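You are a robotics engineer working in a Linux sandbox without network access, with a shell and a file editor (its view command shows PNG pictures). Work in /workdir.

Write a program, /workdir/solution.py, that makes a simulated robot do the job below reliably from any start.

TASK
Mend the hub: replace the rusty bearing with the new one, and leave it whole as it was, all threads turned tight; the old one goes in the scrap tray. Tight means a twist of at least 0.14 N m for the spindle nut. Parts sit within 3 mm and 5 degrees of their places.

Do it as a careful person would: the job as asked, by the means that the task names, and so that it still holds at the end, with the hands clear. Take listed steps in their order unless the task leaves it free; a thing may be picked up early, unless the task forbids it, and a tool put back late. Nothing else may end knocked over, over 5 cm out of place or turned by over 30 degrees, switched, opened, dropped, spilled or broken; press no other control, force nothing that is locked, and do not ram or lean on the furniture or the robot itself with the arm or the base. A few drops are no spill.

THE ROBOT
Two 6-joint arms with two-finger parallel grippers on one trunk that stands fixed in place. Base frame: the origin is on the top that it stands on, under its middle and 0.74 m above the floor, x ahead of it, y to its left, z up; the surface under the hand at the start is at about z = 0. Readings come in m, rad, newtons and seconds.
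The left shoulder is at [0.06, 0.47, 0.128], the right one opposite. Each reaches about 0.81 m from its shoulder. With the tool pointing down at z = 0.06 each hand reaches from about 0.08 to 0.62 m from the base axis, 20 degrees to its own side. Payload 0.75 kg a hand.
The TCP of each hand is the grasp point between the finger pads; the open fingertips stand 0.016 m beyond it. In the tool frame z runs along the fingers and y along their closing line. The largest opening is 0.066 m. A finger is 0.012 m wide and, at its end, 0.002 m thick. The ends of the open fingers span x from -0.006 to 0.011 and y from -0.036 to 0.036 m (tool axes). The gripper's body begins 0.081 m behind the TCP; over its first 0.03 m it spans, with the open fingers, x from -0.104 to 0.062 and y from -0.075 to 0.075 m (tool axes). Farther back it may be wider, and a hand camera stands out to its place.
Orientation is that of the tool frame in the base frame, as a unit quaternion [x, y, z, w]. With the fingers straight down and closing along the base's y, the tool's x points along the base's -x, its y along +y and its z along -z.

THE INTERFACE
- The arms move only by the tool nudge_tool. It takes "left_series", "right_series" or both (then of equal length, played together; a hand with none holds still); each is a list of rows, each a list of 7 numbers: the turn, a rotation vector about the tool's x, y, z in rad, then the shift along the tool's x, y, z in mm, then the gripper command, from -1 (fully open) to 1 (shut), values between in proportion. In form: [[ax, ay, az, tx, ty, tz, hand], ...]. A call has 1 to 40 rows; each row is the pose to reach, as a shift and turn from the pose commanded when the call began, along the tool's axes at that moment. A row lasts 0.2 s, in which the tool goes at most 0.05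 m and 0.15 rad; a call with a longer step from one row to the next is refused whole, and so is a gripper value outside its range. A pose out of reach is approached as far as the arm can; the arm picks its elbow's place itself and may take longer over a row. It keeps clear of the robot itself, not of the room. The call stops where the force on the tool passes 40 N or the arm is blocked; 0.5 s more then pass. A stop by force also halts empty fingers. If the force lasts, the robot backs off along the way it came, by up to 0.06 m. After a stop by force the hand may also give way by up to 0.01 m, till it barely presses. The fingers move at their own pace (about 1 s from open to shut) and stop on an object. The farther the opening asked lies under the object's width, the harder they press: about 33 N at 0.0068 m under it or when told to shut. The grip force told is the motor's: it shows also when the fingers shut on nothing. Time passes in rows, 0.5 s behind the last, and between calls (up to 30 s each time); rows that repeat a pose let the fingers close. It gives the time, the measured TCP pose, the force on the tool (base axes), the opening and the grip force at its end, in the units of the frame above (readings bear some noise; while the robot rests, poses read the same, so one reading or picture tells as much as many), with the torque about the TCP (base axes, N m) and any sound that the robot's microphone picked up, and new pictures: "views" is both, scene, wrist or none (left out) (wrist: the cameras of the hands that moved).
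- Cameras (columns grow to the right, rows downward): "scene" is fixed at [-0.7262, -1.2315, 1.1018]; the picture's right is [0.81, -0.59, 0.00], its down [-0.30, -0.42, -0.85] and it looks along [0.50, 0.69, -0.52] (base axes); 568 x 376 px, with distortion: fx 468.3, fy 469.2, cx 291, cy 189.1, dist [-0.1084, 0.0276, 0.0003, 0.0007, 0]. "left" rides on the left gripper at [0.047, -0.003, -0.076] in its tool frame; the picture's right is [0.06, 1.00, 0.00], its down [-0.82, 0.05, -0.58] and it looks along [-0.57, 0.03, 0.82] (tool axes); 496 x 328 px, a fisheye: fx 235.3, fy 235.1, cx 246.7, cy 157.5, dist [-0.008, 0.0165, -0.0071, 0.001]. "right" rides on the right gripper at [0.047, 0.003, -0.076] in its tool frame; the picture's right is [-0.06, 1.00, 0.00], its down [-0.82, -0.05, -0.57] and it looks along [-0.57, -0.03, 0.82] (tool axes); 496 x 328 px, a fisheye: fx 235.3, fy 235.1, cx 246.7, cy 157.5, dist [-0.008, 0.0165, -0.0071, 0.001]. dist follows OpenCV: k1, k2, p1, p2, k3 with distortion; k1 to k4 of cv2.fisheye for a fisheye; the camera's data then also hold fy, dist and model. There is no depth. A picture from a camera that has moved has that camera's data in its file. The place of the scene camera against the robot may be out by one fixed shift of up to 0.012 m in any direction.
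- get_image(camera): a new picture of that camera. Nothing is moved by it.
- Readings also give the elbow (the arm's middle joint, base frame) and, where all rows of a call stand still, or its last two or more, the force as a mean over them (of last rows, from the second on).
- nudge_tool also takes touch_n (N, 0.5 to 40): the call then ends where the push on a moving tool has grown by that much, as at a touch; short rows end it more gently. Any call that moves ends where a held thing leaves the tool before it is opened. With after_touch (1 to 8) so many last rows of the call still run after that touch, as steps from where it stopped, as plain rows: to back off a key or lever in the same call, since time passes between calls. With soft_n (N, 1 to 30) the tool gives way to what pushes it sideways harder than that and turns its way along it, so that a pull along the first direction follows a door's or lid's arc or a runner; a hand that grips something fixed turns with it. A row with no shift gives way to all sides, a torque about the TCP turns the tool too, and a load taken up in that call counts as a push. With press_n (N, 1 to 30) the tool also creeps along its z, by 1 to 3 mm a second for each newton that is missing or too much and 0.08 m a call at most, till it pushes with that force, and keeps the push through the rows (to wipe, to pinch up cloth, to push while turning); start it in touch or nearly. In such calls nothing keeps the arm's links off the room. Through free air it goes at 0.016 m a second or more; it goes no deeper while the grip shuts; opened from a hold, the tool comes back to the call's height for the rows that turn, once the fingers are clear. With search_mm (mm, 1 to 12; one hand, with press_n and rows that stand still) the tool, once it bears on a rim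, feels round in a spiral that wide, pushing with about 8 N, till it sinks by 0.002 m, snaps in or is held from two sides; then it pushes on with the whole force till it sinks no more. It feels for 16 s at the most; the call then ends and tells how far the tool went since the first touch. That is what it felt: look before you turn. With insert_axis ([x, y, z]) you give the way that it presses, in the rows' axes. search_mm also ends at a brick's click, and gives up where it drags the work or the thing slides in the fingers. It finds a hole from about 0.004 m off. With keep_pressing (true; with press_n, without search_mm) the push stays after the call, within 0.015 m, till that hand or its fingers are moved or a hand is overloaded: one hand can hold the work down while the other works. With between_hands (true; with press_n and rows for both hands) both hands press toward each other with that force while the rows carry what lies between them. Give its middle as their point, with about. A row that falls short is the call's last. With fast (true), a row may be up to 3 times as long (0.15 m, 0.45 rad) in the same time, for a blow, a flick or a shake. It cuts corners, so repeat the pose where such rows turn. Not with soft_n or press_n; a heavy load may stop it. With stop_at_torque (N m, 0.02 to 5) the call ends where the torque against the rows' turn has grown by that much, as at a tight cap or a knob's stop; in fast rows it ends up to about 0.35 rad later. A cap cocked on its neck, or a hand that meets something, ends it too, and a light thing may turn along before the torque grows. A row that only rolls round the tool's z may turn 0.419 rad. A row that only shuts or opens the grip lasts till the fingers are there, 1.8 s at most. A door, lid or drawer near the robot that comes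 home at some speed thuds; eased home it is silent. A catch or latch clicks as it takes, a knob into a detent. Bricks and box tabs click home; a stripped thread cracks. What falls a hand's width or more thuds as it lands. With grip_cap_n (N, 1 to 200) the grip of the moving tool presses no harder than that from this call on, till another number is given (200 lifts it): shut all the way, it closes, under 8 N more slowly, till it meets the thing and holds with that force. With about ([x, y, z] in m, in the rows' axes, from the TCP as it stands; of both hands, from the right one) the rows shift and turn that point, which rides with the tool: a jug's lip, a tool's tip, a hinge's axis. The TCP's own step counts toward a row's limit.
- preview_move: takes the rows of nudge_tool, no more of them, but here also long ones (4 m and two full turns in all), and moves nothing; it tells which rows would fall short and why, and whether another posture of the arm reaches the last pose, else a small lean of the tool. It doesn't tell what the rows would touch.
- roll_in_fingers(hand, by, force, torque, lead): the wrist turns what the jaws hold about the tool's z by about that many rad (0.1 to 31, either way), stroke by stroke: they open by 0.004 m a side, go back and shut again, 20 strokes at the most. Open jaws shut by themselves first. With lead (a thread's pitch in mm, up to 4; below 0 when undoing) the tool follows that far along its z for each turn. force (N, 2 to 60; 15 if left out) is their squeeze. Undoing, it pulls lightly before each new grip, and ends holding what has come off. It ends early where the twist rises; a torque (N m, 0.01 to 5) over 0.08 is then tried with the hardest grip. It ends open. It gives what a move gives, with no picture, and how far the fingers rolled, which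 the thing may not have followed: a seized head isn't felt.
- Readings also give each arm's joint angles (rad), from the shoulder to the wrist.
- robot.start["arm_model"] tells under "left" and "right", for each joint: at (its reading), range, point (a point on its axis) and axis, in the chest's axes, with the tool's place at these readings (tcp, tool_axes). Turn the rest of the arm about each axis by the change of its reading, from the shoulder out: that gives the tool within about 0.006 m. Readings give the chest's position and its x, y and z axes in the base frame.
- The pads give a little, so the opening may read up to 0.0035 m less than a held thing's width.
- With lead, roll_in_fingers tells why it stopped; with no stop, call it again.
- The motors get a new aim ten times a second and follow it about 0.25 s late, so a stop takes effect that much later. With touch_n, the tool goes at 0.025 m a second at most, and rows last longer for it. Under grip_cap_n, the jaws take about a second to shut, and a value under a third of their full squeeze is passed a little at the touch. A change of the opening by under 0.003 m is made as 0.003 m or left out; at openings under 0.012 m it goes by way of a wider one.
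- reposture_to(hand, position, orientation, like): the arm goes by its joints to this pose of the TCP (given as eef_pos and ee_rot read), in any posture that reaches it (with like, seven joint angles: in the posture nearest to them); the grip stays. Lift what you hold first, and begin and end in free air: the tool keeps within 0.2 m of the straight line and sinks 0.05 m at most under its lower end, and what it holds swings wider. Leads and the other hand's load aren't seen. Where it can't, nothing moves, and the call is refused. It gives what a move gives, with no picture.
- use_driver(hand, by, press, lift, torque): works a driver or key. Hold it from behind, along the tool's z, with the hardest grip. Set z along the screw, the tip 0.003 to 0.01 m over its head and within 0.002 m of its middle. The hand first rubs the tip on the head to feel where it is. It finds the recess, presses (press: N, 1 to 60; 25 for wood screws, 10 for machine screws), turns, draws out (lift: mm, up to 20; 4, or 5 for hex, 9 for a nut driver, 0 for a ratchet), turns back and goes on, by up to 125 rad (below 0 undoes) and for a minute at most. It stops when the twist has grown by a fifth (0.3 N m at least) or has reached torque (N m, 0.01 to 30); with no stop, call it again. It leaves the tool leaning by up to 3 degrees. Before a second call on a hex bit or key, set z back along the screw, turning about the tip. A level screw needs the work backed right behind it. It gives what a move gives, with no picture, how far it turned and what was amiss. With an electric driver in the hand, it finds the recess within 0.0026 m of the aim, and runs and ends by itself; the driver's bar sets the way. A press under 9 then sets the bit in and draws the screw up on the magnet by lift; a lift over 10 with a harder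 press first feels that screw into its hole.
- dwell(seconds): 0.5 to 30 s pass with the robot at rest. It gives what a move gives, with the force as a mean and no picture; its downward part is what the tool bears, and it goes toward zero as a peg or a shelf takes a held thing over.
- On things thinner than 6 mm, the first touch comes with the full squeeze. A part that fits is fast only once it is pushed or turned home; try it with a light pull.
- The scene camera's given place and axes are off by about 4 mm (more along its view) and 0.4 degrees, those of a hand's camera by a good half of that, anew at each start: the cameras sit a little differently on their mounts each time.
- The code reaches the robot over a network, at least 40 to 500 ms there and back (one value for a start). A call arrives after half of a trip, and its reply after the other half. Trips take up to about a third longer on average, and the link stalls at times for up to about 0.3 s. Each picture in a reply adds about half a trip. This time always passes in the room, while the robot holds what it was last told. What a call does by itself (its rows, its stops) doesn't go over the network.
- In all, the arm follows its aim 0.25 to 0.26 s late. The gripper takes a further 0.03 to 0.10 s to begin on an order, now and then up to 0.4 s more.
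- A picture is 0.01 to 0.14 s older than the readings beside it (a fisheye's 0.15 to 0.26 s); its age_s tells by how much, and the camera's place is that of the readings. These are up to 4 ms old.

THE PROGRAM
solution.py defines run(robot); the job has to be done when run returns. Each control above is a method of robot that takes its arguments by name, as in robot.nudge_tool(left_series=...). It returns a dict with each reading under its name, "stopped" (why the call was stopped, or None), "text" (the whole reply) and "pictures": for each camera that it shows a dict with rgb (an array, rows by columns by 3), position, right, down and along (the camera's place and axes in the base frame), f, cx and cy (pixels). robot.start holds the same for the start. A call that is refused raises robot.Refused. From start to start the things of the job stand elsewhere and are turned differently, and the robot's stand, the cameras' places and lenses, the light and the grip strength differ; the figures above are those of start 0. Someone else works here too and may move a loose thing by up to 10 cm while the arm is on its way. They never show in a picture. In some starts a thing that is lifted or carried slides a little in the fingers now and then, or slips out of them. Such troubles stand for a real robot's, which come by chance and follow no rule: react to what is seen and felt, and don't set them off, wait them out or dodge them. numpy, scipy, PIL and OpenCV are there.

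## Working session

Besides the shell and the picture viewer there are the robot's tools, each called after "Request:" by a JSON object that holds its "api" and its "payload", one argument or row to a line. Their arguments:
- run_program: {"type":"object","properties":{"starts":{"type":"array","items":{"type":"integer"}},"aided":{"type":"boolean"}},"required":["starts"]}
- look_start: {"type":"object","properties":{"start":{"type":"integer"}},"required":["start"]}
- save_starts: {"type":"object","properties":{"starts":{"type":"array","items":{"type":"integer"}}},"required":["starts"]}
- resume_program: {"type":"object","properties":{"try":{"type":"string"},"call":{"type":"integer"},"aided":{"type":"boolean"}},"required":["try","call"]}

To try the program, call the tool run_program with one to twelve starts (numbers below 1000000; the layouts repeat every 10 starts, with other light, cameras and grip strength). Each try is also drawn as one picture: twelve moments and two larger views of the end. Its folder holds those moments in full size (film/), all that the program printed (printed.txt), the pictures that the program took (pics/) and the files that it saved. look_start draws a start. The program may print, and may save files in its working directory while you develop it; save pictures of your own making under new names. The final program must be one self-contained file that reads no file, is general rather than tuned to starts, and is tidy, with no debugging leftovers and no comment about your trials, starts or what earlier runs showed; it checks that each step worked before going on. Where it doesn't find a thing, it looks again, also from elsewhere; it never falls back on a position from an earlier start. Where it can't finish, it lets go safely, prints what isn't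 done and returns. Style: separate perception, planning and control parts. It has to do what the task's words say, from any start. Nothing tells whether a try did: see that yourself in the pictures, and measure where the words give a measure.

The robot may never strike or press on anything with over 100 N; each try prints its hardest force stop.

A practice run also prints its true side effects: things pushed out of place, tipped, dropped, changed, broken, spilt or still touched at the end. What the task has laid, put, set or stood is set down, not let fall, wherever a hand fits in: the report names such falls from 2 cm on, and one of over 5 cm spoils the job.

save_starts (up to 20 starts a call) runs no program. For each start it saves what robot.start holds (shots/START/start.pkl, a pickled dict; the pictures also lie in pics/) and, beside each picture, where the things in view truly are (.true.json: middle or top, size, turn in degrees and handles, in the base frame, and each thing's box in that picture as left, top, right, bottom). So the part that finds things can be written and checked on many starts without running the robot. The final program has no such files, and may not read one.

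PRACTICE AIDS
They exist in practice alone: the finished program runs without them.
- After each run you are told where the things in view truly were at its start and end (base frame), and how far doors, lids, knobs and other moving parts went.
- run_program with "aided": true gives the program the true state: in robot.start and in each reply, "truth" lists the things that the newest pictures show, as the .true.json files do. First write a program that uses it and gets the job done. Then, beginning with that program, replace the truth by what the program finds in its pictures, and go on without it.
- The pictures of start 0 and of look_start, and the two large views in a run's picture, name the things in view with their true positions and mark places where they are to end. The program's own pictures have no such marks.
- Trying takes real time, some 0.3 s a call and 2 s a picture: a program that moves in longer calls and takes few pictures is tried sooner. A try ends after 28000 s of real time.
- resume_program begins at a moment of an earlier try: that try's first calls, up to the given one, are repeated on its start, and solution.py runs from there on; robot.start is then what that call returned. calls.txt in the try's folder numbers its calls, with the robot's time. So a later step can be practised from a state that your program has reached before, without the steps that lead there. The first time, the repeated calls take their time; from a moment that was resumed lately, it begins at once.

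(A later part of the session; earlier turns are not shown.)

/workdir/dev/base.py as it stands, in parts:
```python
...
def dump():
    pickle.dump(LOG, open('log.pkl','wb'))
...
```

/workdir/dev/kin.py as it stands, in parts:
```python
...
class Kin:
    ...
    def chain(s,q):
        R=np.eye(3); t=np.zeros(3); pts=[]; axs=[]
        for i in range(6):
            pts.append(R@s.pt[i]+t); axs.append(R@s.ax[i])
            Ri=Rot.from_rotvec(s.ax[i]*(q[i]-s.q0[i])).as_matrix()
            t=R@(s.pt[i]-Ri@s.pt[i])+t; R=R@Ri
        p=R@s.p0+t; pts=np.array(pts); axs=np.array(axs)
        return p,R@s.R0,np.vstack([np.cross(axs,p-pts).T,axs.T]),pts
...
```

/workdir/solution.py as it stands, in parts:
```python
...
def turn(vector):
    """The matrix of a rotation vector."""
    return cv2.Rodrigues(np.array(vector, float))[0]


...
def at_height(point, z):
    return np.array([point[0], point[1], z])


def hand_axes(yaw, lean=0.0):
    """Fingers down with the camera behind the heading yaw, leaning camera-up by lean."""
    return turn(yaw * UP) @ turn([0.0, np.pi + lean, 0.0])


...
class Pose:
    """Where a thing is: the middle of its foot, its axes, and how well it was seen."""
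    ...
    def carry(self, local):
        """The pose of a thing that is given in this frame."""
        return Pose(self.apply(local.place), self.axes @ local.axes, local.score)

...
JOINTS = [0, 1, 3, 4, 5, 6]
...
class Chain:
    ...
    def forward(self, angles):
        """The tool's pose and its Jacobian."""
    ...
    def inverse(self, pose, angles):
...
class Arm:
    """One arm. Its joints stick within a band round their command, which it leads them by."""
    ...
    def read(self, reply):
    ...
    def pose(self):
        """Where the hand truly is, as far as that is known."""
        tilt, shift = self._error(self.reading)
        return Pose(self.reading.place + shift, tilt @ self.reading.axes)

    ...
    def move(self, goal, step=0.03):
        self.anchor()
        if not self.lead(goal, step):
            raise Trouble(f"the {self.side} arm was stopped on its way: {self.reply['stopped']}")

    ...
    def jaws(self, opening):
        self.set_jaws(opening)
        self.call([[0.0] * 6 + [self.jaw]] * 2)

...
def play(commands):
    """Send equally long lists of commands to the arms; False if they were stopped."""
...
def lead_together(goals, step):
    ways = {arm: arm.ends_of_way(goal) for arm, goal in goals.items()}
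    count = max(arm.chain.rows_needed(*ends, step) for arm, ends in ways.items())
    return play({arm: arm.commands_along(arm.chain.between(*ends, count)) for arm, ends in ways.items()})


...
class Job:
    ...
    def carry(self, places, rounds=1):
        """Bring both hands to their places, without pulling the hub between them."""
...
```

```bash
cd /workdir; head -215 runs/032_start3/printed.txt | cut -c1-170
```

```text
=== step 0 after call 0 time 0.0
   0  > take_stock
   0   > find_hub
   1    > stand_by left right
   4    ~ find_capped_hub pic 4 P([174.4  54.8  37.4] tilt 0.4 yaw 43 s0.52) our-stud hub d[14.4  4.8 -2.6] t0 y90.0
   4    > stand_by left
   5   > calibrate_on_hub left P([175.6  96.5 200. ] tilt 28.1 yaw -100 s0.00) True
   7    . settle n2  l [175.9  96.1 199.6] off[ 0.3 -0.4 -0.4] F[-4. 10. -5.] Tz0.11 w0.0661
   8    ~ fit_hub pic 8 P([165.5  54.8  37.2] tilt 2.0 yaw 42 s0.55) our-stud hub d[ 5.5  4.8 -2.8] t0 y90.0
  10    . settle n2  l [176.3  96.6 200.3] off[0.7 0.1 0.3] F[  6. -10.   3.] Tz-0.05 w0.0661
  11    ~ fit_hub pic 11 P([159.9  54.2  40.1] tilt 0.2 yaw 43 s0.56) our-stud hub d[-0.1  4.2  0.1] t0 y90.0
  11   > stand_by left
  12   > calibrate_on_hub right P([159.8  14.1 200. ] tilt 28.1 yaw 100 s0.00) True
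  14    . settle n2  r [160.3  14.6 198.4] off[ 0.5  0.5 -1.6] F[ 3.  1. -4.] Tz0.07 w0.0661
  15    ~ fit_hub pic 15 P([154.4  53.   46.6] tilt 2.3 yaw -45 s0.62) our-stud hub d[-5.6  3.   6.6] t0 y90.0
  16    . settle n1  r [158.   14.5 200.5] off[-1.8  0.4  0.5] F[ 4. 14.  3.] Tz0.09 w0.0661
  17    ~ fit_hub pic 17 P([160.   54.7  40.3] tilt 0.2 yaw -45 s0.59) our-stud hub d[-0.   4.7  0.3] t0 y90.0
  17   > stand_by right
  18   > map_bench
  18    > survey
  20     > stand_by left
  24     > stand_by right
  26     ~ find_tray pic 26 P([  25.3 -188.5    0. ] tilt 0.0 yaw 101 s1.10) 
  26    < survey (   )
  26    > spotted (   ) new bearing
  26     ~ find_loose pic 26 P([218.4 187.4  -0.1] tilt 0.0 yaw 0 s0.69) new bearing d[ 6.4  2.4 -0.1] t0 y31.0
  26     ~ find_loose pic 26 P([204.  183.7  -2.5] tilt 0.0 yaw -0 s0.64) new bearing d[-8.  -1.3 -2.5] t0 y31.0
  26     ~ find_loose pic 26 P([  5.  -15.5  -0. ] tilt 0.0 yaw 0 s0.24) 
  26     ~ find_loose pic 26 P([ -28.  -139.    -0.2] tilt 0.0 yaw 0 s0.27) 
  26    < spotted P([218.4 187.4   0. ] tilt 0.0 yaw 0 s0.00)
  26    > plan_hub
=== step 1 after call 26 time 49.4
  26  > remove_cap
  30   . settle n1  l [160.4  51.7 179.1] off[-0.   0.  -1.9] F[-3. 14. -5.] Tz0.07 w0.0661
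  30   > calibrate_on_hub left P([160.4  51.6 181. ] tilt 0.0 yaw 104 s0.00) True
  31    . settle n1  l [159.   51.4 179.8] off[-1.4 -0.3 -1.2] F[-0. -1. -5.] Tz0.05 w0.0661
  32    ~ fit_hub pic 32 P([160.   55.1  42.4] tilt 1.6 yaw 43 s0.63) our-stud hub d[-0.   5.1  2.4] t0 y90.0
  34    . settle n2  l [160.4  51.6 181. ] off[ 0. -0.  0.] F[-1.  1.  4.] Tz0.01 w0.0661
  35    ~ fit_hub pic 35 P([159.9  54.2  40.1] tilt 0.0 yaw 43 s0.62) our-stud hub d[-0.1  4.2  0.1] t0 y90.0
  35   > pull_off left cap
  41    . settle n6  l [161.1  52.7 163.7] off[ 0.8  1.  -0.3] F[  3. -16.   1.] Tz-0.08 w0.0661
  44    . settle n3  l [159.9  51.8 133.5] off[-0.4  0.1 -0.5] F[ 2. -9. -1.] Tz-0.06 w0.0661
  45    . jaws n1  l [160.2  51.9 133.8] off[-0.1  0.2 -0.2] F[ 3. -4. -2.] Tz0.00 w0.0426
  45    > draw_up left
  46       .. l [159.7  53.  133.9] off[-0.5  1.1 -3.9] F[ -2.   7. -12.] Tz-0.06 w0.0426
  47     !! None heard: pop
  47       .. l [159.8  52.3 138.8] off[-0.4  0.4 -3. ] F[ 0. -0. -7.] Tz0.00 w0.0426
  48       .. l [159.8  52.2 142.1] off[-0.4  0.3 -3.7] F[ 1. -0. -8.] Tz-0.02 w0.0426
  49       .. l [159.8  51.3 146.3] off[-0.4 -0.6 -3.5] F[-0.  2. -6.] Tz-0.05 w0.0426
  50    < draw_up True
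  50    > gauge left
  51     ~ fit pic 51 P([159.5  54.9 132.8] tilt 0.3 yaw 0 s0.63) d grease cap d[-0.5  3.9  0.3] t0 y90.0
  51   > park left cap
  51    > set_down left [100.0, 190.0, 0.0]
  55     . settle n1  l [ 99.4 187.6  45.1] off[-0.4 -0.4  0.5] F[-0. -2.  6.] Tz0.02 w0.0426
  56       .. l [ 99.3 187.3  41.3] off[-0.5 -0.7  0.7] F[-0. -1.  5.] Tz0.00 w0.0426
  57       .. l [ 99.4 188.2  37.3] off[-0.4  0.2  0.7] F[-0. -2.  5.] Tz0.05 w0.0426
  58       .. l [ 99.5 188.4  33.8] off[-0.3  0.4  1.2] F[-1. -0.  6.] Tz0.03 w0.0426
  59       .. l [ 99.3 188.1  29.1] off[-0.5  0.1  0.5] F[ 0. -2.  6.] Tz0.01 w0.0426
  60       .. l [ 99.5 188.1  26.3] off[-0.3  0.1  1.7] F[-1. -1. 12.] Tz0.01 w0.0426
  61       .. l [ 99.5 187.   26.1] off[-0.3 -1.   5.5] F[-1.  8. 26.] Tz0.05 w0.0426
  61     . lower n6 True l [ 99.5 187.   26.1] off[-0.3 -1.   5.5] F[-1.  8. 26.] Tz0.05 w0.0426
  61     > let_go left
  62      . ease n1  l [ 99.6 187.   26.1] off[0.1 0.  0. ] F[-1. -4.  0.] Tz-0.01 w0.0426
  63      . jaws n1  l [100.1 186.6  25.9] off[ 0.6 -0.4 -0.2] F[ 1. -6. -0.] Tz0.03 w0.0585
  64     < let_go P([ 99.8 188.6  -0.5] tilt 1.0 yaw -20 s0.63)
  64    < set_down P([ 99.8 188.6  -0.5] tilt 1.0 yaw -20 s0.63)
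=== step 2 after call 64 time 129.8
  64  > remove_nut
  64   > undo_nut
  64    > nut_yaw left -2.906
  68     . settle n1  l [160.9  51.4 161.7] off[ 0.6 -0.3  0.7] F[-1.  2. -6.] Tz0.01 w0.0661
  69     ~ fit pic 69 P([159.5  54.4 110.6] tilt 0.0 yaw 27 s0.63) uter bearing d[-0.5  4.4 20.6] t0 y90.0 | indle washer d[-0.5  4.4  4.1] t0 y90.0 | spindle nut d[-0.5 
  69    < nut_yaw (P([159.5  54.4 110.6] tilt 0.0 yaw 27 s0.63) -3.201)
  72    . settle n2  l [159.9  53.1 131.2] off[ 0.2 -1.  -0.3] F[-3. 12. -4.] Tz-0.01 w0.0448
  73    . jaws n1  l [159.7  53.2 131.3] off[-0.  -0.9 -0.2] F[-2. 13.  0.] Tz0.01 w0.0277
  74    . roll n1 True l [159.2  53.3 131.8] off[0. 0. 0.] F[-4. 20. -0.] Tz-0.07 w0.0277
  75    . jaws n1  l [159.2  51.5 129.9] off[ 0.  -1.8 -1.9] F[-4. 13. -2.] Tz-0.04 w0.0448
  76    . roll n1 True l [159.8  49.3 130. ] off[0. 0. 0.] F[-0. -1.  2.] Tz0.06 w0.0448
  78    . settle n2  l [159.5  54.4 132.8] off[-0.2  0.3  0.5] F[ 1.  1. -5.] Tz-0.05 w0.0448
  79    . jaws n1  l [159.7  53.4 133.9] off[-0.  -0.7  1.6] F[ 0.  1. -6.] Tz0.00 w0.0277
  80    . roll n1 True l [159.4  53.3 134.4] off[0. 0. 0.] F[ 2. -3.  0.] Tz-0.06 w0.0277
  81    . jaws n1  l [158.8  51.8 134.8] off[-0.6 -1.5  0.4] F[ 0. -4. -3.] Tz-0.01 w0.0448
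  82    . roll n1 True l [159.6  50.4 136.9] off[0. 0. 0.] F[ 2. -8. -0.] Tz0.06 w0.0448
  85    . settle n3  l [159.8  54.2 133.4] off[0.1 0.1 0.4] F[ 1. -5. -3.] Tz-0.02 w0.0448
  86    . jaws n1  l [159.7  53.4 133.9] off[-0.  -0.7  0.9] F[-1. -1. -7.] Tz0.01 w0.0277
  87    . roll n1 True l [159.4  53.3 134.7] off[0. 0. 0.] F[-0.  0. -3.] Tz-0.03 w0.0277
  88    . jaws n1  l [159.5  53.1 135. ] off[ 0.1 -0.2  0.3] F[-0. -2. -5.] Tz0.02 w0.0448
  89    . roll n1 True l [160.1  53.2 136.2] off[0. 0. 0.] F[-1.  4. -6.] Tz0.06 w0.0448
  90    . settle n1  l [159.9  53.4 134.5] off[ 0.2 -0.7  0.7] F[  3. -11.   4.] Tz0.03 w0.0448
  91    . jaws n1  l [159.8  53.3 132.9] off[ 0.1 -0.8 -0.9] F[  3. -14.   1.] Tz-0.01 w0.0277
  92    . roll n1 True l [159.3  53.3 133.4] off[0. 0. 0.] F[ 1. -6. -0.] Tz-0.05 w0.0277
  93    . jaws n1  l [158.9  53.5 133.4] off[-0.4  0.2  0. ] F[ 1. -6. -1.] Tz-0.05 w0.0448
  94    . roll n1 True l [159.4  55.3 133.5] off[0. 0. 0.] F[-0. -2. -3.] Tz0.06 w0.0448
 100    . settle n6  l [159.5  52.8 135.9] off[-0.2 -1.3  1.4] F[  3. -15.   2.] Tz-0.01 w0.0448
 101    . jaws n1  l [159.6  53.3 136. ] off[-0.1 -0.8  1.5] F[ 2. -8. -1.] Tz0.00 w0.0277
 102    . roll n1 True l [159.7  53.3 136.3] off[0. 0. 0.] F[  3. -12.  -0.] Tz-0.06 w0.0277
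 103    . jaws n1  l [159.9  53.5 136.3] off[0.2 0.2 0. ] F[  2. -11.  -1.] Tz-0.07 w0.0448
 104    . roll n1 True l [160.4  54.3 136.5] off[0. 0. 0.] F[ 1. -5. -2.] Tz0.04 w0.0448
 110    . settle n6  l [160.3  54.2 135.7] off[0.6 0.1 0.4] F[ 1.  1. -7.] Tz-0.01 w0.0448
 111    . jaws n1  l [160.3  53.1 136.2] off[ 0.6 -1.   0.9] F[ 0.  0. -7.] Tz-0.02 w0.0277
 112    . roll n1 True l [158.9  53.3 137. ] off[0. 0. 0.] F[ 0. -5. -1.] Tz-0.07 w0.0277
 113    . jaws n1  l [159.   53.2 137.3] off[ 0.1 -0.1  0.3] F[ 1. -5. -3.] Tz-0.07 w0.0448
 114    . roll n1 True l [159.1  53.1 139.5] off[0. 0. 0.] F[-1.  3. -5.] Tz0.03 w0.0448
 115    . settle n1  l [159.2  54.  135.1] off[-0.5 -0.1 -0.9] F[ 2. -3.  5.] Tz0.00 w0.0448
 116    . jaws n1  l [159.3  53.4 133.4] off[-0.4 -0.7 -2.6] F[-0. -4.  7.] Tz0.06 w0.0277
 117    . roll n1 True l [159.7  53.4 134. ] off[0. 0. 0.] F[ 1. -5. 10.] Tz-0.05 w0.0277
 118    . jaws n1  l [159.7  53.6 133.6] off[ 0.   0.2 -0.4] F[-2.  1.  3.] Tz-0.03 w0.0448
 119    . roll n1 True l [160.6  54.8 132.9] off[0. 0. 0.] F[-1.  0.  3.] Tz0.07 w0.0448
 120    . settle n1  l [159.6  54.4 137. ] off[-0.1  0.3  0.2] F[-0.  1. -6.] Tz-0.01 w0.0448
 121    . jaws n1  l [159.6  53.3 137.6] off[-0.1 -0.8  0.8] F[ 2. -4. -5.] Tz0.00 w0.0277
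 122    . roll n1 True l [159.7  53.5 138.2] off[0. 0. 0.] F[ 2. -7. -0.] Tz-0.02 w0.0277
 123    . jaws n1  l [159.7  53.4 138.4] off[ 0.  -0.1  0.2] F[ 1. -7. -2.] Tz0.00 w0.0448
 124    . roll n1 True l [159.4  52.8 139.3] off[0. 0. 0.] F[-0. -2. -3.] Tz0.05 w0.0448
 126    . settle n2  l [159.4  54.8 137.6] off[-0.3  0.7  0.1] F[-1.  2. -6.] Tz-0.03 w0.0448
 127    . jaws n1  l [159.5  53.6 137.8] off[-0.2 -0.5  0.3] F[-1. -0. -3.] Tz-0.01 w0.0277
 128    . roll n1 True l [159.9  53.5 138.8] off[0. 0. 0.] F[-0. -4. -3.] Tz-0.09 w0.0277
 129      .. l [159.9  53.6 138.9] off[ 0.   0.1 -7.9] F[ -2.   5. -22.] Tz-0.06 w0.0277
 130    . ease n1  l [159.9  53.5 138.9] off[ 0.  -0.1  0. ] F[  3. -12.   8.] Tz-0.05 w0.0277
 131    . jaws n1  l [159.9  53.9 138.9] off[0.  0.3 0. ] F[ 1. -1. -1.] Tz0.01 w0.0448
 132    . roll n1 True l [160.3  53.4 138.4] off[0. 0. 0.] F[ 1. -2.  0.] Tz0.02 w0.0448
 133    . settle n1  l [160.1  53.6 138.3] off[ 0.4 -0.5  0. ] F[ 2. -5.  0.] Tz0.04 w0.0448
 134    . jaws n1  l [158.9  53.6 138.2] off[-0.8 -0.5 -0.1] F[ 1. -2.  0.] Tz-0.05 w0.0277
 135    . roll n1 True l [160.3  53.3 138.9] off[0. 0. 0.] F[ 0. -0.  0.] Tz-0.06 w0.0277
 136      .. l [160.4  53.3 139. ] off[ 0.1  0.  -7.9] F[ -0.   4. -25.] Tz0.04 w0.0277
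 137    . ease n1  l [160.3  53.2 139. ] off[-0.1 -0.1  0. ] F[ 1. -7.  3.] Tz0.06 w0.0277
 138    . jaws n1  l [159.6  53.4 138.7] off[-0.8  0.1 -0.3] F[ 1. -5.  2.] Tz-0.04 w0.0448
 139    . roll n1 True l [159.7  53.9 138.3] off[0. 0. 0.] F[ 3. -9.  3.] Tz0.03 w0.0448
 140    . settle n1  l [160.2  54.3 138.1] off[ 0.5  0.2 -0.9] F[  4. -12.   1.] Tz0.01 w0.0448
 141    . jaws n1  l [160.2  53.4 138.1] off[ 0.5 -0.7 -0.9] F[  3. -13.  -1.] Tz0.01 w0.0277
 142    . roll n1 True l [159.4  53.3 138.9] off[0. 0. 0.] F[  3. -14.   2.] Tz-0.09 w0.0277
 143      .. l [159.4  53.2 139.1] off[ 0.  -0.1 -7.8] F[ -2.   5. -29.] Tz-0.04 w0.0277
 144    . ease n1  l [159.4  53.2 139.1] off[0. 0. 0.] F[ 1. -4. -1.] Tz0.01 w0.0277
 145    . jaws n1  l [159.5  53.7 139. ] off[ 0.1  0.5 -0.1] F[ 1. -2.  0.] Tz0.01 w0.0448
 146    . roll n1 True l [159.6  54.2 139. ] off[0. 0. 0.] F[-0. -0. -0.] Tz0.06 w0.0448
 149    . settle n3  l [159.3  54.5 139.6] off[-0.4  0.4 -0.2] F[ 2. -6. -3.] Tz-0.03 w0.0448
 150    . jaws n1  l [160.2  53.4 140.8] off[ 0.5 -0.7  1. ] F[ 1. -3. -7.] Tz-0.03 w0.0277
 151    . roll n1 True l [159.2  53.5 141.5] off[0. 0. 0.] F[  2. -11.  -0.] Tz-0.05 w0.0277
 152      .. l [159.3  53.6 141.5] off[ 0.1  0.1 -8. ] F[ -2.   4. -25.] Tz-0.05 w0.0277
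 153    . ease n1  l [159.2  53.5 141.5] off[-0.1 -0.1  0. ] F[ 1. -8.  3.] Tz-0.04 w0.0277
 154    . jaws n1  l [159.6  53.7 141.5] off[0.3 0.1 0. ] F[ 1. -7.  2.] Tz-0.03 w0.0448
 155    . roll n1 True l [160.1  53.2 140.9] off[0. 0. 0.] F[  1. -10.   3.] Tz0.07 w0.0448
 160    . settle n5  l [159.2  54.6 140.2] off[-0.5  0.5 -0.3] F[-1.  5.  0.] Tz0.01 w0.0448
 161    . jaws n1  l [159.5  53.7 140.1] off[-0.2 -0.4 -0.4] F[1. 2. 3.] Tz0.00 w0.0277
 162    . roll n1 True l [160.   53.8 140.2] off[0. 0. 0.] F[-1.  6. -0.] Tz-0.02 w0.0277
 163      .. l [159.3  55.5 143.9] off[-0.7  1.7 -4.3] F[ 1. -1. -6.] Tz-0.02 w0.0277
 164    . ease n1  l [158.2  56.3 144.2] off[-1.1  0.8  0.3] F[-0. -4.  2.] Tz-0.01 w0.0277
 165    . jaws n1  l [158.3  56.6 144. ] off[-1.   1.1  0.1] F[ 0. -2.  1.] Tz0.01 w0.0448
 166    . roll n1 True l [159.2  55.9 143.9] off[0. 0. 0.] F[ 2. -6.  3.] Tz0.01 w0.0448
 168    . settle n2  l [159.3  54.7 140.6] off[-0.4  0.6  0.1] F[-1.  9. -2.] Tz-0.01 w0.0448
 169    . jaws n1  l [158.4  52.5 142.5] off[-1.3 -1.6  2. ] F[0. 2. 3.] Tz-0.05 w0.0148
 170    . roll n1 True l [158.4  51.3 145.4] off[0. 0. 0.] F[ 0. -2.  2.] Tz-0.04 w0.0084
 171    . jaws n1  l [158.   51.2 145.2] off[-0.4 -0.1 -0.2] F[ 2. -3.  3.] Tz-0.01 w0.0452
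 172    . roll n1 True l [156.4  50.6 145.4] off[0. 0. 0.] F[0. 0. 4.] Tz0.10 w0.0452
 178    . settle n6  l [160.5  54.3 144.8] off[0.8 0.2 4.3] F[-9. -3. 36.] Tz0.21 w0.0448
 179    . jaws n1  l [162.8  53.1 138. ] off[ 3.1 -1.  -2.5] F[-5. -7. 28.] Tz0.01 w0.0175
 180    !! stopped in row 4 (left hand): the force on the tool passed its limit at 51 N (the readings are from after the stop); the commanded pose is now the measured one
 180    . roll n1 False l [164.3  63.9 138. ] off[0. 0. 0.] F[-3.  5.  2.] Tz-0.02 w0.0000
 181    . jaws n1  l [165.2  63.7 138.4] off[ 0.9 -0.2  0.4] F[-2.  5. -2.] Tz-0.02 w0.0445
 182    . roll n1 True l [165.1  62.9 138.2] off[0. 0. 0.] F[-1.  1.  0.] Tz0.03 w0.0445
 186    . settle n4  l [160.3  54.  139.7] off[ 0.6 -0.1 -0.8] F[  3. -15.   1.] Tz0.03 w0.0445
 187    . jaws n1  l [161.2  55.8 140.4] off[ 1.5  1.7 -0.1] F[  1. -10.  -0.] Tz0.03 w0.0000
 188    . roll n1 True l [160.8  56.8 141. ] off[0. 0. 0.] F[ 2. -8. -2.] Tz-0.01 w0.0000
 189    . jaws n1  l [160.6  57.  141.4] off[-0.2  0.2  0.4] F[ 1. -2. -4.] Tz-0.01 w0.0452
 190    . roll n1 True l [160.5  57.  142.2] off[0. 0. 0.] F[ 0. -3. -2.] Tz-0.01 w0.0452
 192    . settle n2  l [160.   53.  140.6] off[ 0.3 -1.1  0.1] F[-3. 11. -3.] Tz0.04 w0.0452
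 193    . jaws n1  l [160.3  53.6 140.9] off[ 0.6 -0.5  0.4] F[-1.  6.  1.] Tz0.00 w0.0000
 194    . roll n1 True l [159.8  53.3 140.8] off[0. 0. 0.] F[-3. 11. -4.] Tz-0.02 w0.0000
 195    . jaws n1  l [160.2  53.2 140.9] off[ 0.4 -0.1  0.1] F[-1.  6.  0.] Tz0.03 w0.0456
 196    . roll n1 True l [160.7  52.3 140.8] off[0. 0. 0.] F[-0.  2.  2.] Tz0.03 w0.0456
 198    . settle n2  l [159.7  55.  140.5] off[-0.   0.9 -0. ] F[-0. -3. -6.] Tz-0.04 w0.0456
 199    . jaws n1  l [159.8  54.9 142.3] off[0.1 0.8 1.8] F[ 2. -7. -2.] Tz-0.02 w0.0000
 200    . roll n1 True l [160.4  54.7 143.6] off[0. 0. 0.] F[ 1. -3. -2.] Tz-0.03 w0.0000
 201    . jaws n1  l [160.5  54.6 144.1] off[ 0.1 -0.1  0.5] F[ 1. -6. -1.] Tz0.02 w0.0445
 202    . roll n1 True l [160.7  53.6 145. ] off[0. 0. 0.] F[ 1. -6. -3.] Tz0.02 w0.0445
 208    . settle n6  l [159.5  54.4 140.9] off[-0.2  0.3  0.4] F[ 2. -8. -2.] Tz0.01 w0.0445
 209    . jaws n1  l [159.6  54.3 141.2] off[-0.1  0.2  0.7] F[  2. -12.   1.] Tz-0.01 w0.0000
 210    . roll n1 True l [159.9  54.1 141.9] off[0. 0. 0.] F[  3. -11.   1.] Tz-0.02 w0.0000
 211    . jaws n1  l [159.8  54.2 142.3] off[-0.1  0.1  0.4] F[ 1. -2. -4.] Tz0.02 w0.0452
 212    . roll n1 True l [159.9  54.3 142.9] off[0. 0. 0.] F[ 1.  0. -4.] Tz0.05 w0.0452
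 218    . settle n6  l [159.4  54.6 140.3] off[-0.3  0.5 -0.2] F[ 1. -0. -7.] Tz-0.02 w0.0452
 219    . jaws n1  l [159.2  54.4 141.3] off[-0.5  0.3  0.8] F[ 1. -2. -5.] Tz0.02 w0.0000
 220    . roll n1 True l [158.9  54.1 143.5] off[0. 0. 0.] F[ 1. -4. -4.] Tz0.00 w0.0000
 221    . jaws n1  l [158.8  54.1 144. ] off[-0.1  0.   0.5] F[ 3. -9. -2.] Tz-0.05 w0.0445
 222    . roll n1 True l [159.4  53.3 144.5] off[0. 0. 0.] F[  2. -10.   1.] Tz0.07 w0.0445
 223    . settle n1  l [160.3  55.1 140.7] off[0.6 1.  0.2] F[-0. -2.  4.] Tz0.03 w0.0445
 224    . jaws n1  l [160.   55.7 140.1] off[ 0.3  1.6 -0.4] F[-1.  4.  4.] Tz0.01 w0.0000
 225    . roll n1 True l [160.9  55.1 140. ] off[0. 0. 0.] F[-1.  4.  4.] Tz-0.04 w0.0000
 226    . jaws n1  l [160.6  55.  138.8] off[-0.3 -0.1 -1.2] F[-0.  3.  3.] Tz0.01 w0.0452
 227    . roll n1 True l [160.8  55.3 137.9] off[0. 0. 0.] F[ 0. -2.  4.] Tz0.07 w0.0452
 231    . settle n4  l [159.7  53.7 141. ] off[-0.  -0.4  0.5] F[ 1. -2.  4.] Tz0.01 w0.0452
 232    . jaws n1  l [159.6  54.  140. ] off[-0.1 -0.1 -0.5] F[-1.  3.  2.] Tz-0.03 w0.0000
 233    . roll n1 True l [160.   54.4 139.9] off[0. 0. 0.] F[ 1. -1.  7.] Tz-0.11 w0.0000
 234    . jaws n1  l [159.2  55.2 138.6] off[-0.8  0.8 -1.3] F[-2.  7.  0.] Tz0.00 w0.0452
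 235    . roll n1 True l [160.1  54.7 138. ] off[0. 0. 0.] F[0. 4. 1.] Tz0.04 w0.0452
 237    . settle n2  l [159.5  53.7 140.8] off[-0.2 -0.4  0.3] F[ 0. -3. -5.] Tz0.05 w0.0452
 238    . jaws n1  l [159.2  53.7 142.4] off[-0.5 -0.4  1.9] F[ 3. -9. -2.] Tz0.02 w0.0000
 239    . roll n1 True l [158.5  53.9 143.6] off[0. 0. 0.] F[ 0.  1. -7.] Tz-0.03 w0.0000
 240    . jaws n1  l [158.7  53.9 144.3] off[0.2 0.  0.7] F[ 1. -5. -3.] Tz0.00 w0.0445
 241    . roll n1 True l [158.9  53.1 145. ] off[0. 0. 0.] F[  2. -10.   1.] Tz0.04 w0.0445
 244    . settle n3  l [159.7  53.5 140.5] off[-0.  -0.6 -0. ] F[-3. 14. -3.] Tz0.05 w0.0445
 245    . jaws n1  l [160.8  53.  140.7] off[ 1.1 -1.1  0.2] F[-4. 12. -2.] Tz0.06 w0.0000
 246    . roll n1 True l [161.6  51.7 140.3] off[0. 0. 0.] F[-1. 10. -2.] Tz0.00 w0.0000
 247    . jaws n1  l [161.6  52.  140.4] off[0.  0.3 0.1] F[-1.  7.  1.] Tz0.03 w0.0445
 248    . roll n1 True l [161.5  51.1 140.4] off[0. 0. 0.] F[-2. 10. -2.] Tz0.01 w0.0445
=== TROUBLE the nut does not come off
```

```bash
cd /workdir; cat > dev/s3.py <<'E'
import pickle
def run(robot):
    arms=[Arm(robot,s) for s in('left','right')]; log=[]
    lead_together({a:Pose(at_height(a.pose.place,.32),a.pose.axes) for a in arms},.03)
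    lead_together({a:Pose(np.array([.14,a.outward*.3,.3]),hand_axes(0)) for a in arms},.03)
    L,R=arms
    L.move(Pose(np.array([.14,.05,.18]),hand_axes(-1.38))); R.move(Pose(np.array([.3,-.4,.2]),hand_axes(0)))
    base={a:a.chain.inverse(a.command,a.angles) for a in arms}
    def note(tag,r):
        for a in arms:
            a.read(r); J=a.chain.forward(a.angles)[1]
            log.append((tag,a.side,r['time_s'],a.chain.inverse(a.command,a.angles),a.angles.copy(),np.array(r[a.side+'_joint angles'])[JOINTS],-J.T@np.r_[a.force,a.torque],a.pose.place,a.force))
    def to(d,tag):
        play({a:[a.chain.forward(base[a]+d)[0]] for a in arms}); note(tag,L.reply)
    amp=np.array([12,36,22,16,16,16])*1e-3
    tri=lambda t:(2/np.pi)*np.arcsin(np.sin(t))
    for k in range(1,49): to(amp*tri(k*2*np.pi/32+np.array([0,0,np.pi,0,0,0]))*[1,1,1,1,1,1],'tri')
    to(amp*[1,1,1,1,1,1],'edge')
    for k in range(5): note('dwell',robot.dwell(seconds=2))
    to(-amp,'edge')
    for k in range(4):
        for a in arms: a.jaws(.03 if k%2==0 else .06)
        note('jaws',R.reply)
    to(amp,'edge')
    for k in range(4):
        rows=[[0,0,(-1)**k*min(i,4)*.35,0,0,0,L.jaw] for i in range(1,7)]
        r=robot.nudge_tool(left_series=rows,right_series=rows)
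        for a in arms: a.command=a.command.carry(Pose(np.zeros(3),turn([0,0,rows[-1][2]])))
        note('roll',r)
    pickle.dump(log,open('log.pkl','wb'))
E
cat src/[0-3]*.py dev/s3.py > solution.py; python3 -c "import solution"
```

```text
(no output)
```

Request:
{"api": "run_program", "payload": {
  "starts": [0,3,5,18],
  "aided": true
}}

```text
start 0: the program crashed; ended at 94 s after 59 calls; force stops 0; side effects: none; picture: runs/033_start0/film.png
truly, at the start (base frame, m): new bearing middle [0.151, -0.19, 0.008], turned 143.0 degrees; four-stud hub middle [0.14, 0.05, 0.076], turned -90.0 degrees; red grease cap middle [0.14, 0.05, 0.125], turned -90.0 degrees; scrap tray top [0.054, 0.26, 0.004], turned -103.0 degrees; hub leaflet middle [0.447, 0.123, 0.133], turned -99.0 degrees; scrap tray middle [0.054, 0.26, 0.014], turned -103.0 degrees
truly, at the end (base frame, m): new bearing middle [0.151, -0.19, 0.008], turned 143.0 degrees; four-stud hub middle [0.14, 0.05, 0.076], turned -90.0 degrees; red grease cap middle [0.14, 0.05, 0.125], turned -90.0 degrees; scrap tray top [0.054, 0.26, 0.004], turned -103.0 degrees; scrap tray middle [0.054, 0.26, 0.014], turned -103.0 degrees; hub leaflet middle [0.447, 0.123, 0.133], turned -99.0 degrees
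Traceback (most recent call last):
  File "solution.py", line 948, in run
    to(-amp,'edge')
    ~~^^^^^^^^^^^^^
  File "solution.py", line 942, in to
    play({a:[a.chain.forward(base[a]+d)[0]] for a in arms}); note(tag,L.reply)
    ~~~~^^^^^^^^^^^^^^^^^^^^^^^^^^^^^^^^^^^^^^^^^^^^^^^^^^^
  File "solution.py", line 892, in play
    reply = arms[0].robot.nudge_tool(**series)
Refused: row 1 steps farther than a row can; nothing moved

start 3: the program crashed; ended at 100 s after 59 calls; force stops 0; side effects: hub cap is still touched; picture: runs/033_start3/film.png
truly, at the start (base frame, m): new bearing middle [0.212, 0.185, 0.008], turned 31.0 degrees; four-stud hub middle [0.16, 0.05, 0.076], turned 90.0 degrees; red grease cap middle [0.16, 0.05, 0.125], turned 90.0 degrees; scrap tray top [0.024, -0.187, 0.004], turned 101.0 degrees; scrap tray middle [0.024, -0.187, 0.014], turned 101.0 degrees
truly, at the end (base frame, m): new bearing middle [0.212, 0.185, 0.008], turned 31.0 degrees; four-stud hub middle [0.16, 0.05, 0.076], turned 90.0 degrees; red grease cap middle [0.16, 0.05, 0.125], turned 90.0 degrees; scrap tray top [0.024, -0.187, 0.004], turned 101.0 degrees; scrap tray middle [0.024, -0.187, 0.014], turned 101.0 degrees; hub leaflet middle [-0.182, 0.161, 0.133], turned 90.0 degrees
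Traceback (most recent call last):
  File "solution.py", line 948, in run
    to(-amp,'edge')
    ~~^^^^^^^^^^^^^
  File "solution.py", line 942, in to
    play({a:[a.chain.forward(base[a]+d)[0]] for a in arms}); note(tag,L.reply)
    ~~~~^^^^^^^^^^^^^^^^^^^^^^^^^^^^^^^^^^^^^^^^^^^^^^^^^^^
  File "solution.py", line 892, in play
    reply = arms[0].robot.nudge_tool(**series)
Refused: row 1 steps farther than a row can; nothing moved

start 5: the program crashed; ended at 97 s after 59 calls; force stops 0; side effects: none; picture: runs/033_start5/film.png
truly, at the start (base frame, m): new bearing middle [0.183, -0.159, 0.008], turned 12.0 degrees; four-stud hub middle [0.14, 0.05, 0.076], turned -90.0 degrees; red grease cap middle [0.14, 0.05, 0.125], turned -90.0 degrees; scrap tray top [0.086, 0.222, 0.004], turned -100.0 degrees; hub leaflet middle [0.417, 0.171, 0.133], turned -105.0 degrees; scrap tray middle [0.086, 0.222, 0.014], turned -100.0 degrees
truly, at the end (base frame, m): new bearing middle [0.183, -0.159, 0.008], turned 12.0 degrees; four-stud hub middle [0.14, 0.05, 0.076], turned -90.0 degrees; red grease cap middle [0.14, 0.05, 0.125], turned -90.0 degrees; scrap tray top [0.086, 0.222, 0.004], turned -100.0 degrees; scrap tray middle [0.086, 0.222, 0.014], turned -100.0 degrees; hub leaflet middle [0.417, 0.171, 0.133], turned -105.0 degrees
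Traceback (most recent call last):
  File "solution.py", line 948, in run
    to(-amp,'edge')
    ~~^^^^^^^^^^^^^
  File "solution.py", line 942, in to
    play({a:[a.chain.forward(base[a]+d)[0]] for a in arms}); note(tag,L.reply)
    ~~~~^^^^^^^^^^^^^^^^^^^^^^^^^^^^^^^^^^^^^^^^^^^^^^^^^^^
  File "solution.py", line 892, in play
    reply = arms[0].robot.nudge_tool(**series)
Refused: row 1 steps farther than a row can; nothing moved

start 18: the program crashed; ended at 89 s after 59 calls; force stops 0; side effects: none; picture: runs/033_start18/film.png
truly, at the start (base frame, m): new bearing middle [0.133, -0.157, 0.008], turned -139.0 degrees; four-stud hub middle [0.14, 0.05, 0.076], turned -90.0 degrees; red grease cap middle [0.14, 0.05, 0.125], turned -90.0 degrees; scrap tray top [0.139, 0.296, 0.004], turned -63.0 degrees; scrap tray middle [0.139, 0.296, 0.014], turned -63.0 degrees; hub leaflet middle [0.398, 0.047, 0.133], turned -101.0 degrees
truly, at the end (base frame, m): new bearing middle [0.133, -0.157, 0.008], turned -139.0 degrees; four-stud hub middle [0.14, 0.05, 0.076], turned -90.0 degrees; red grease cap middle [0.14, 0.05, 0.125], turned -90.0 degrees; scrap tray top [0.139, 0.296, 0.004], turned -63.0 degrees; hub leaflet middle [0.398, 0.047, 0.133], turned -101.0 degrees; scrap tray middle [0.139, 0.296, 0.014], turned -63.0 degrees
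Traceback (most recent call last):
  File "solution.py", line 948, in run
    to(-amp,'edge')
    ~~^^^^^^^^^^^^^
  File "solution.py", line 942, in to
    play({a:[a.chain.forward(base[a]+d)[0]] for a in arms}); note(tag,L.reply)
    ~~~~^^^^^^^^^^^^^^^^^^^^^^^^^^^^^^^^^^^^^^^^^^^^^^^^^^^
  File "solution.py", line 892, in play
    reply = arms[0].robot.nudge_tool(**series)
Refused: row 1 steps farther than a row can; nothing moved
```

```bash
cd /workdir; cat > tmp/h1.py <<'E'
import pickle,glob,numpy as np
np.set_printoptions(precision=2, suppress=True, linewidth=200)
for f in sorted(glob.glob('/workdir/runs/033_*/log.pkl')):
    log=pickle.load(open(f,'rb'))
    for side in('left','right'):
        L=[l for l in log if l[1]==side]; T=[l for l in L if l[0]=='tri']
        lag=np.array([l[3]-l[4] for l in T]); tau=np.array([l[6] for l in T])
        out=[]
        for j in range(6):
            A=np.c_[tau[:,j],np.ones(len(T))]; c=np.linalg.lstsq(A,lag[:,j],rcond=None)[0]; out.append([1/c[0],c[1]*1000,(lag[:,j]-A@c).std()*1000,np.percentile(tau[:,j],90),np.percentile(tau[:,j],10)])
        out=np.array(out).T
        print(f.split('/')[-2],side,'kp',out[0],'sag',out[1],'res',out[2],'\n      hi',out[3],'lo',out[4])
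    if 'start3' in f:
        for l in log:
            if l[1]=='left': print(l[0],l[2],'lag',(l[3]-l[4])*1000,'q',(l[4]-log[0][4])*1000,'tau',l[6])
E
python3 tmp/h1.py
```

```text
(no output)
```

```bash
cd /workdir && ls && wc -l src/*.py dev/*.py && ls runs | tail -20
```

```text
dev
pics
runs
shots
solution.py
src
start0
tmp
   101 src/00_head.py
   210 src/10_view.py
    35 src/11_hand.py
    76 src/12_parts.py
   113 src/13_find.py
   138 src/20_plan.py
   255 src/30_arm.py
   550 src/40_job.py
    75 dev/base.py
    10 dev/build.py
    39 dev/camlib.py
    13 dev/e1.py
    19 dev/e10.py
    14 dev/e11.py
    15 dev/e12.py
     8 dev/e13.py
    12 dev/e14.py
    16 dev/e15.py
    18 dev/e16.py
    12 dev/e17.py
    22 dev/e18.py
    17 dev/e19.py
    14 dev/e2.py
    21 dev/e20.py
    18 dev/e21.py
    20 dev/e22.py
    13 dev/e3.py
    17 dev/e4.py
    20 dev/e5.py
    17 dev/e6.py
    17 dev/e7.py
    13 dev/e8.py
    10 dev/e9.py
    25 dev/kin.py
     1 dev/model.py
    18 dev/mont.py
    12 dev/roll.py
    17 dev/s1.py
    15 dev/s2.py
    30 dev/s3.py
    97 dev/trace.py
    22 dev/two.py
    70 dev/vlib.py
  2255 total
022_start0
023_start0
024_start0
025_start0
026_start0
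027_start0
028_start0
029_start0
030_start0
030_start1
030_start2
030_start3
030_start7
030_start8
031_start2
032_start3
033_start0
033_start18
033_start3
033_start5
```

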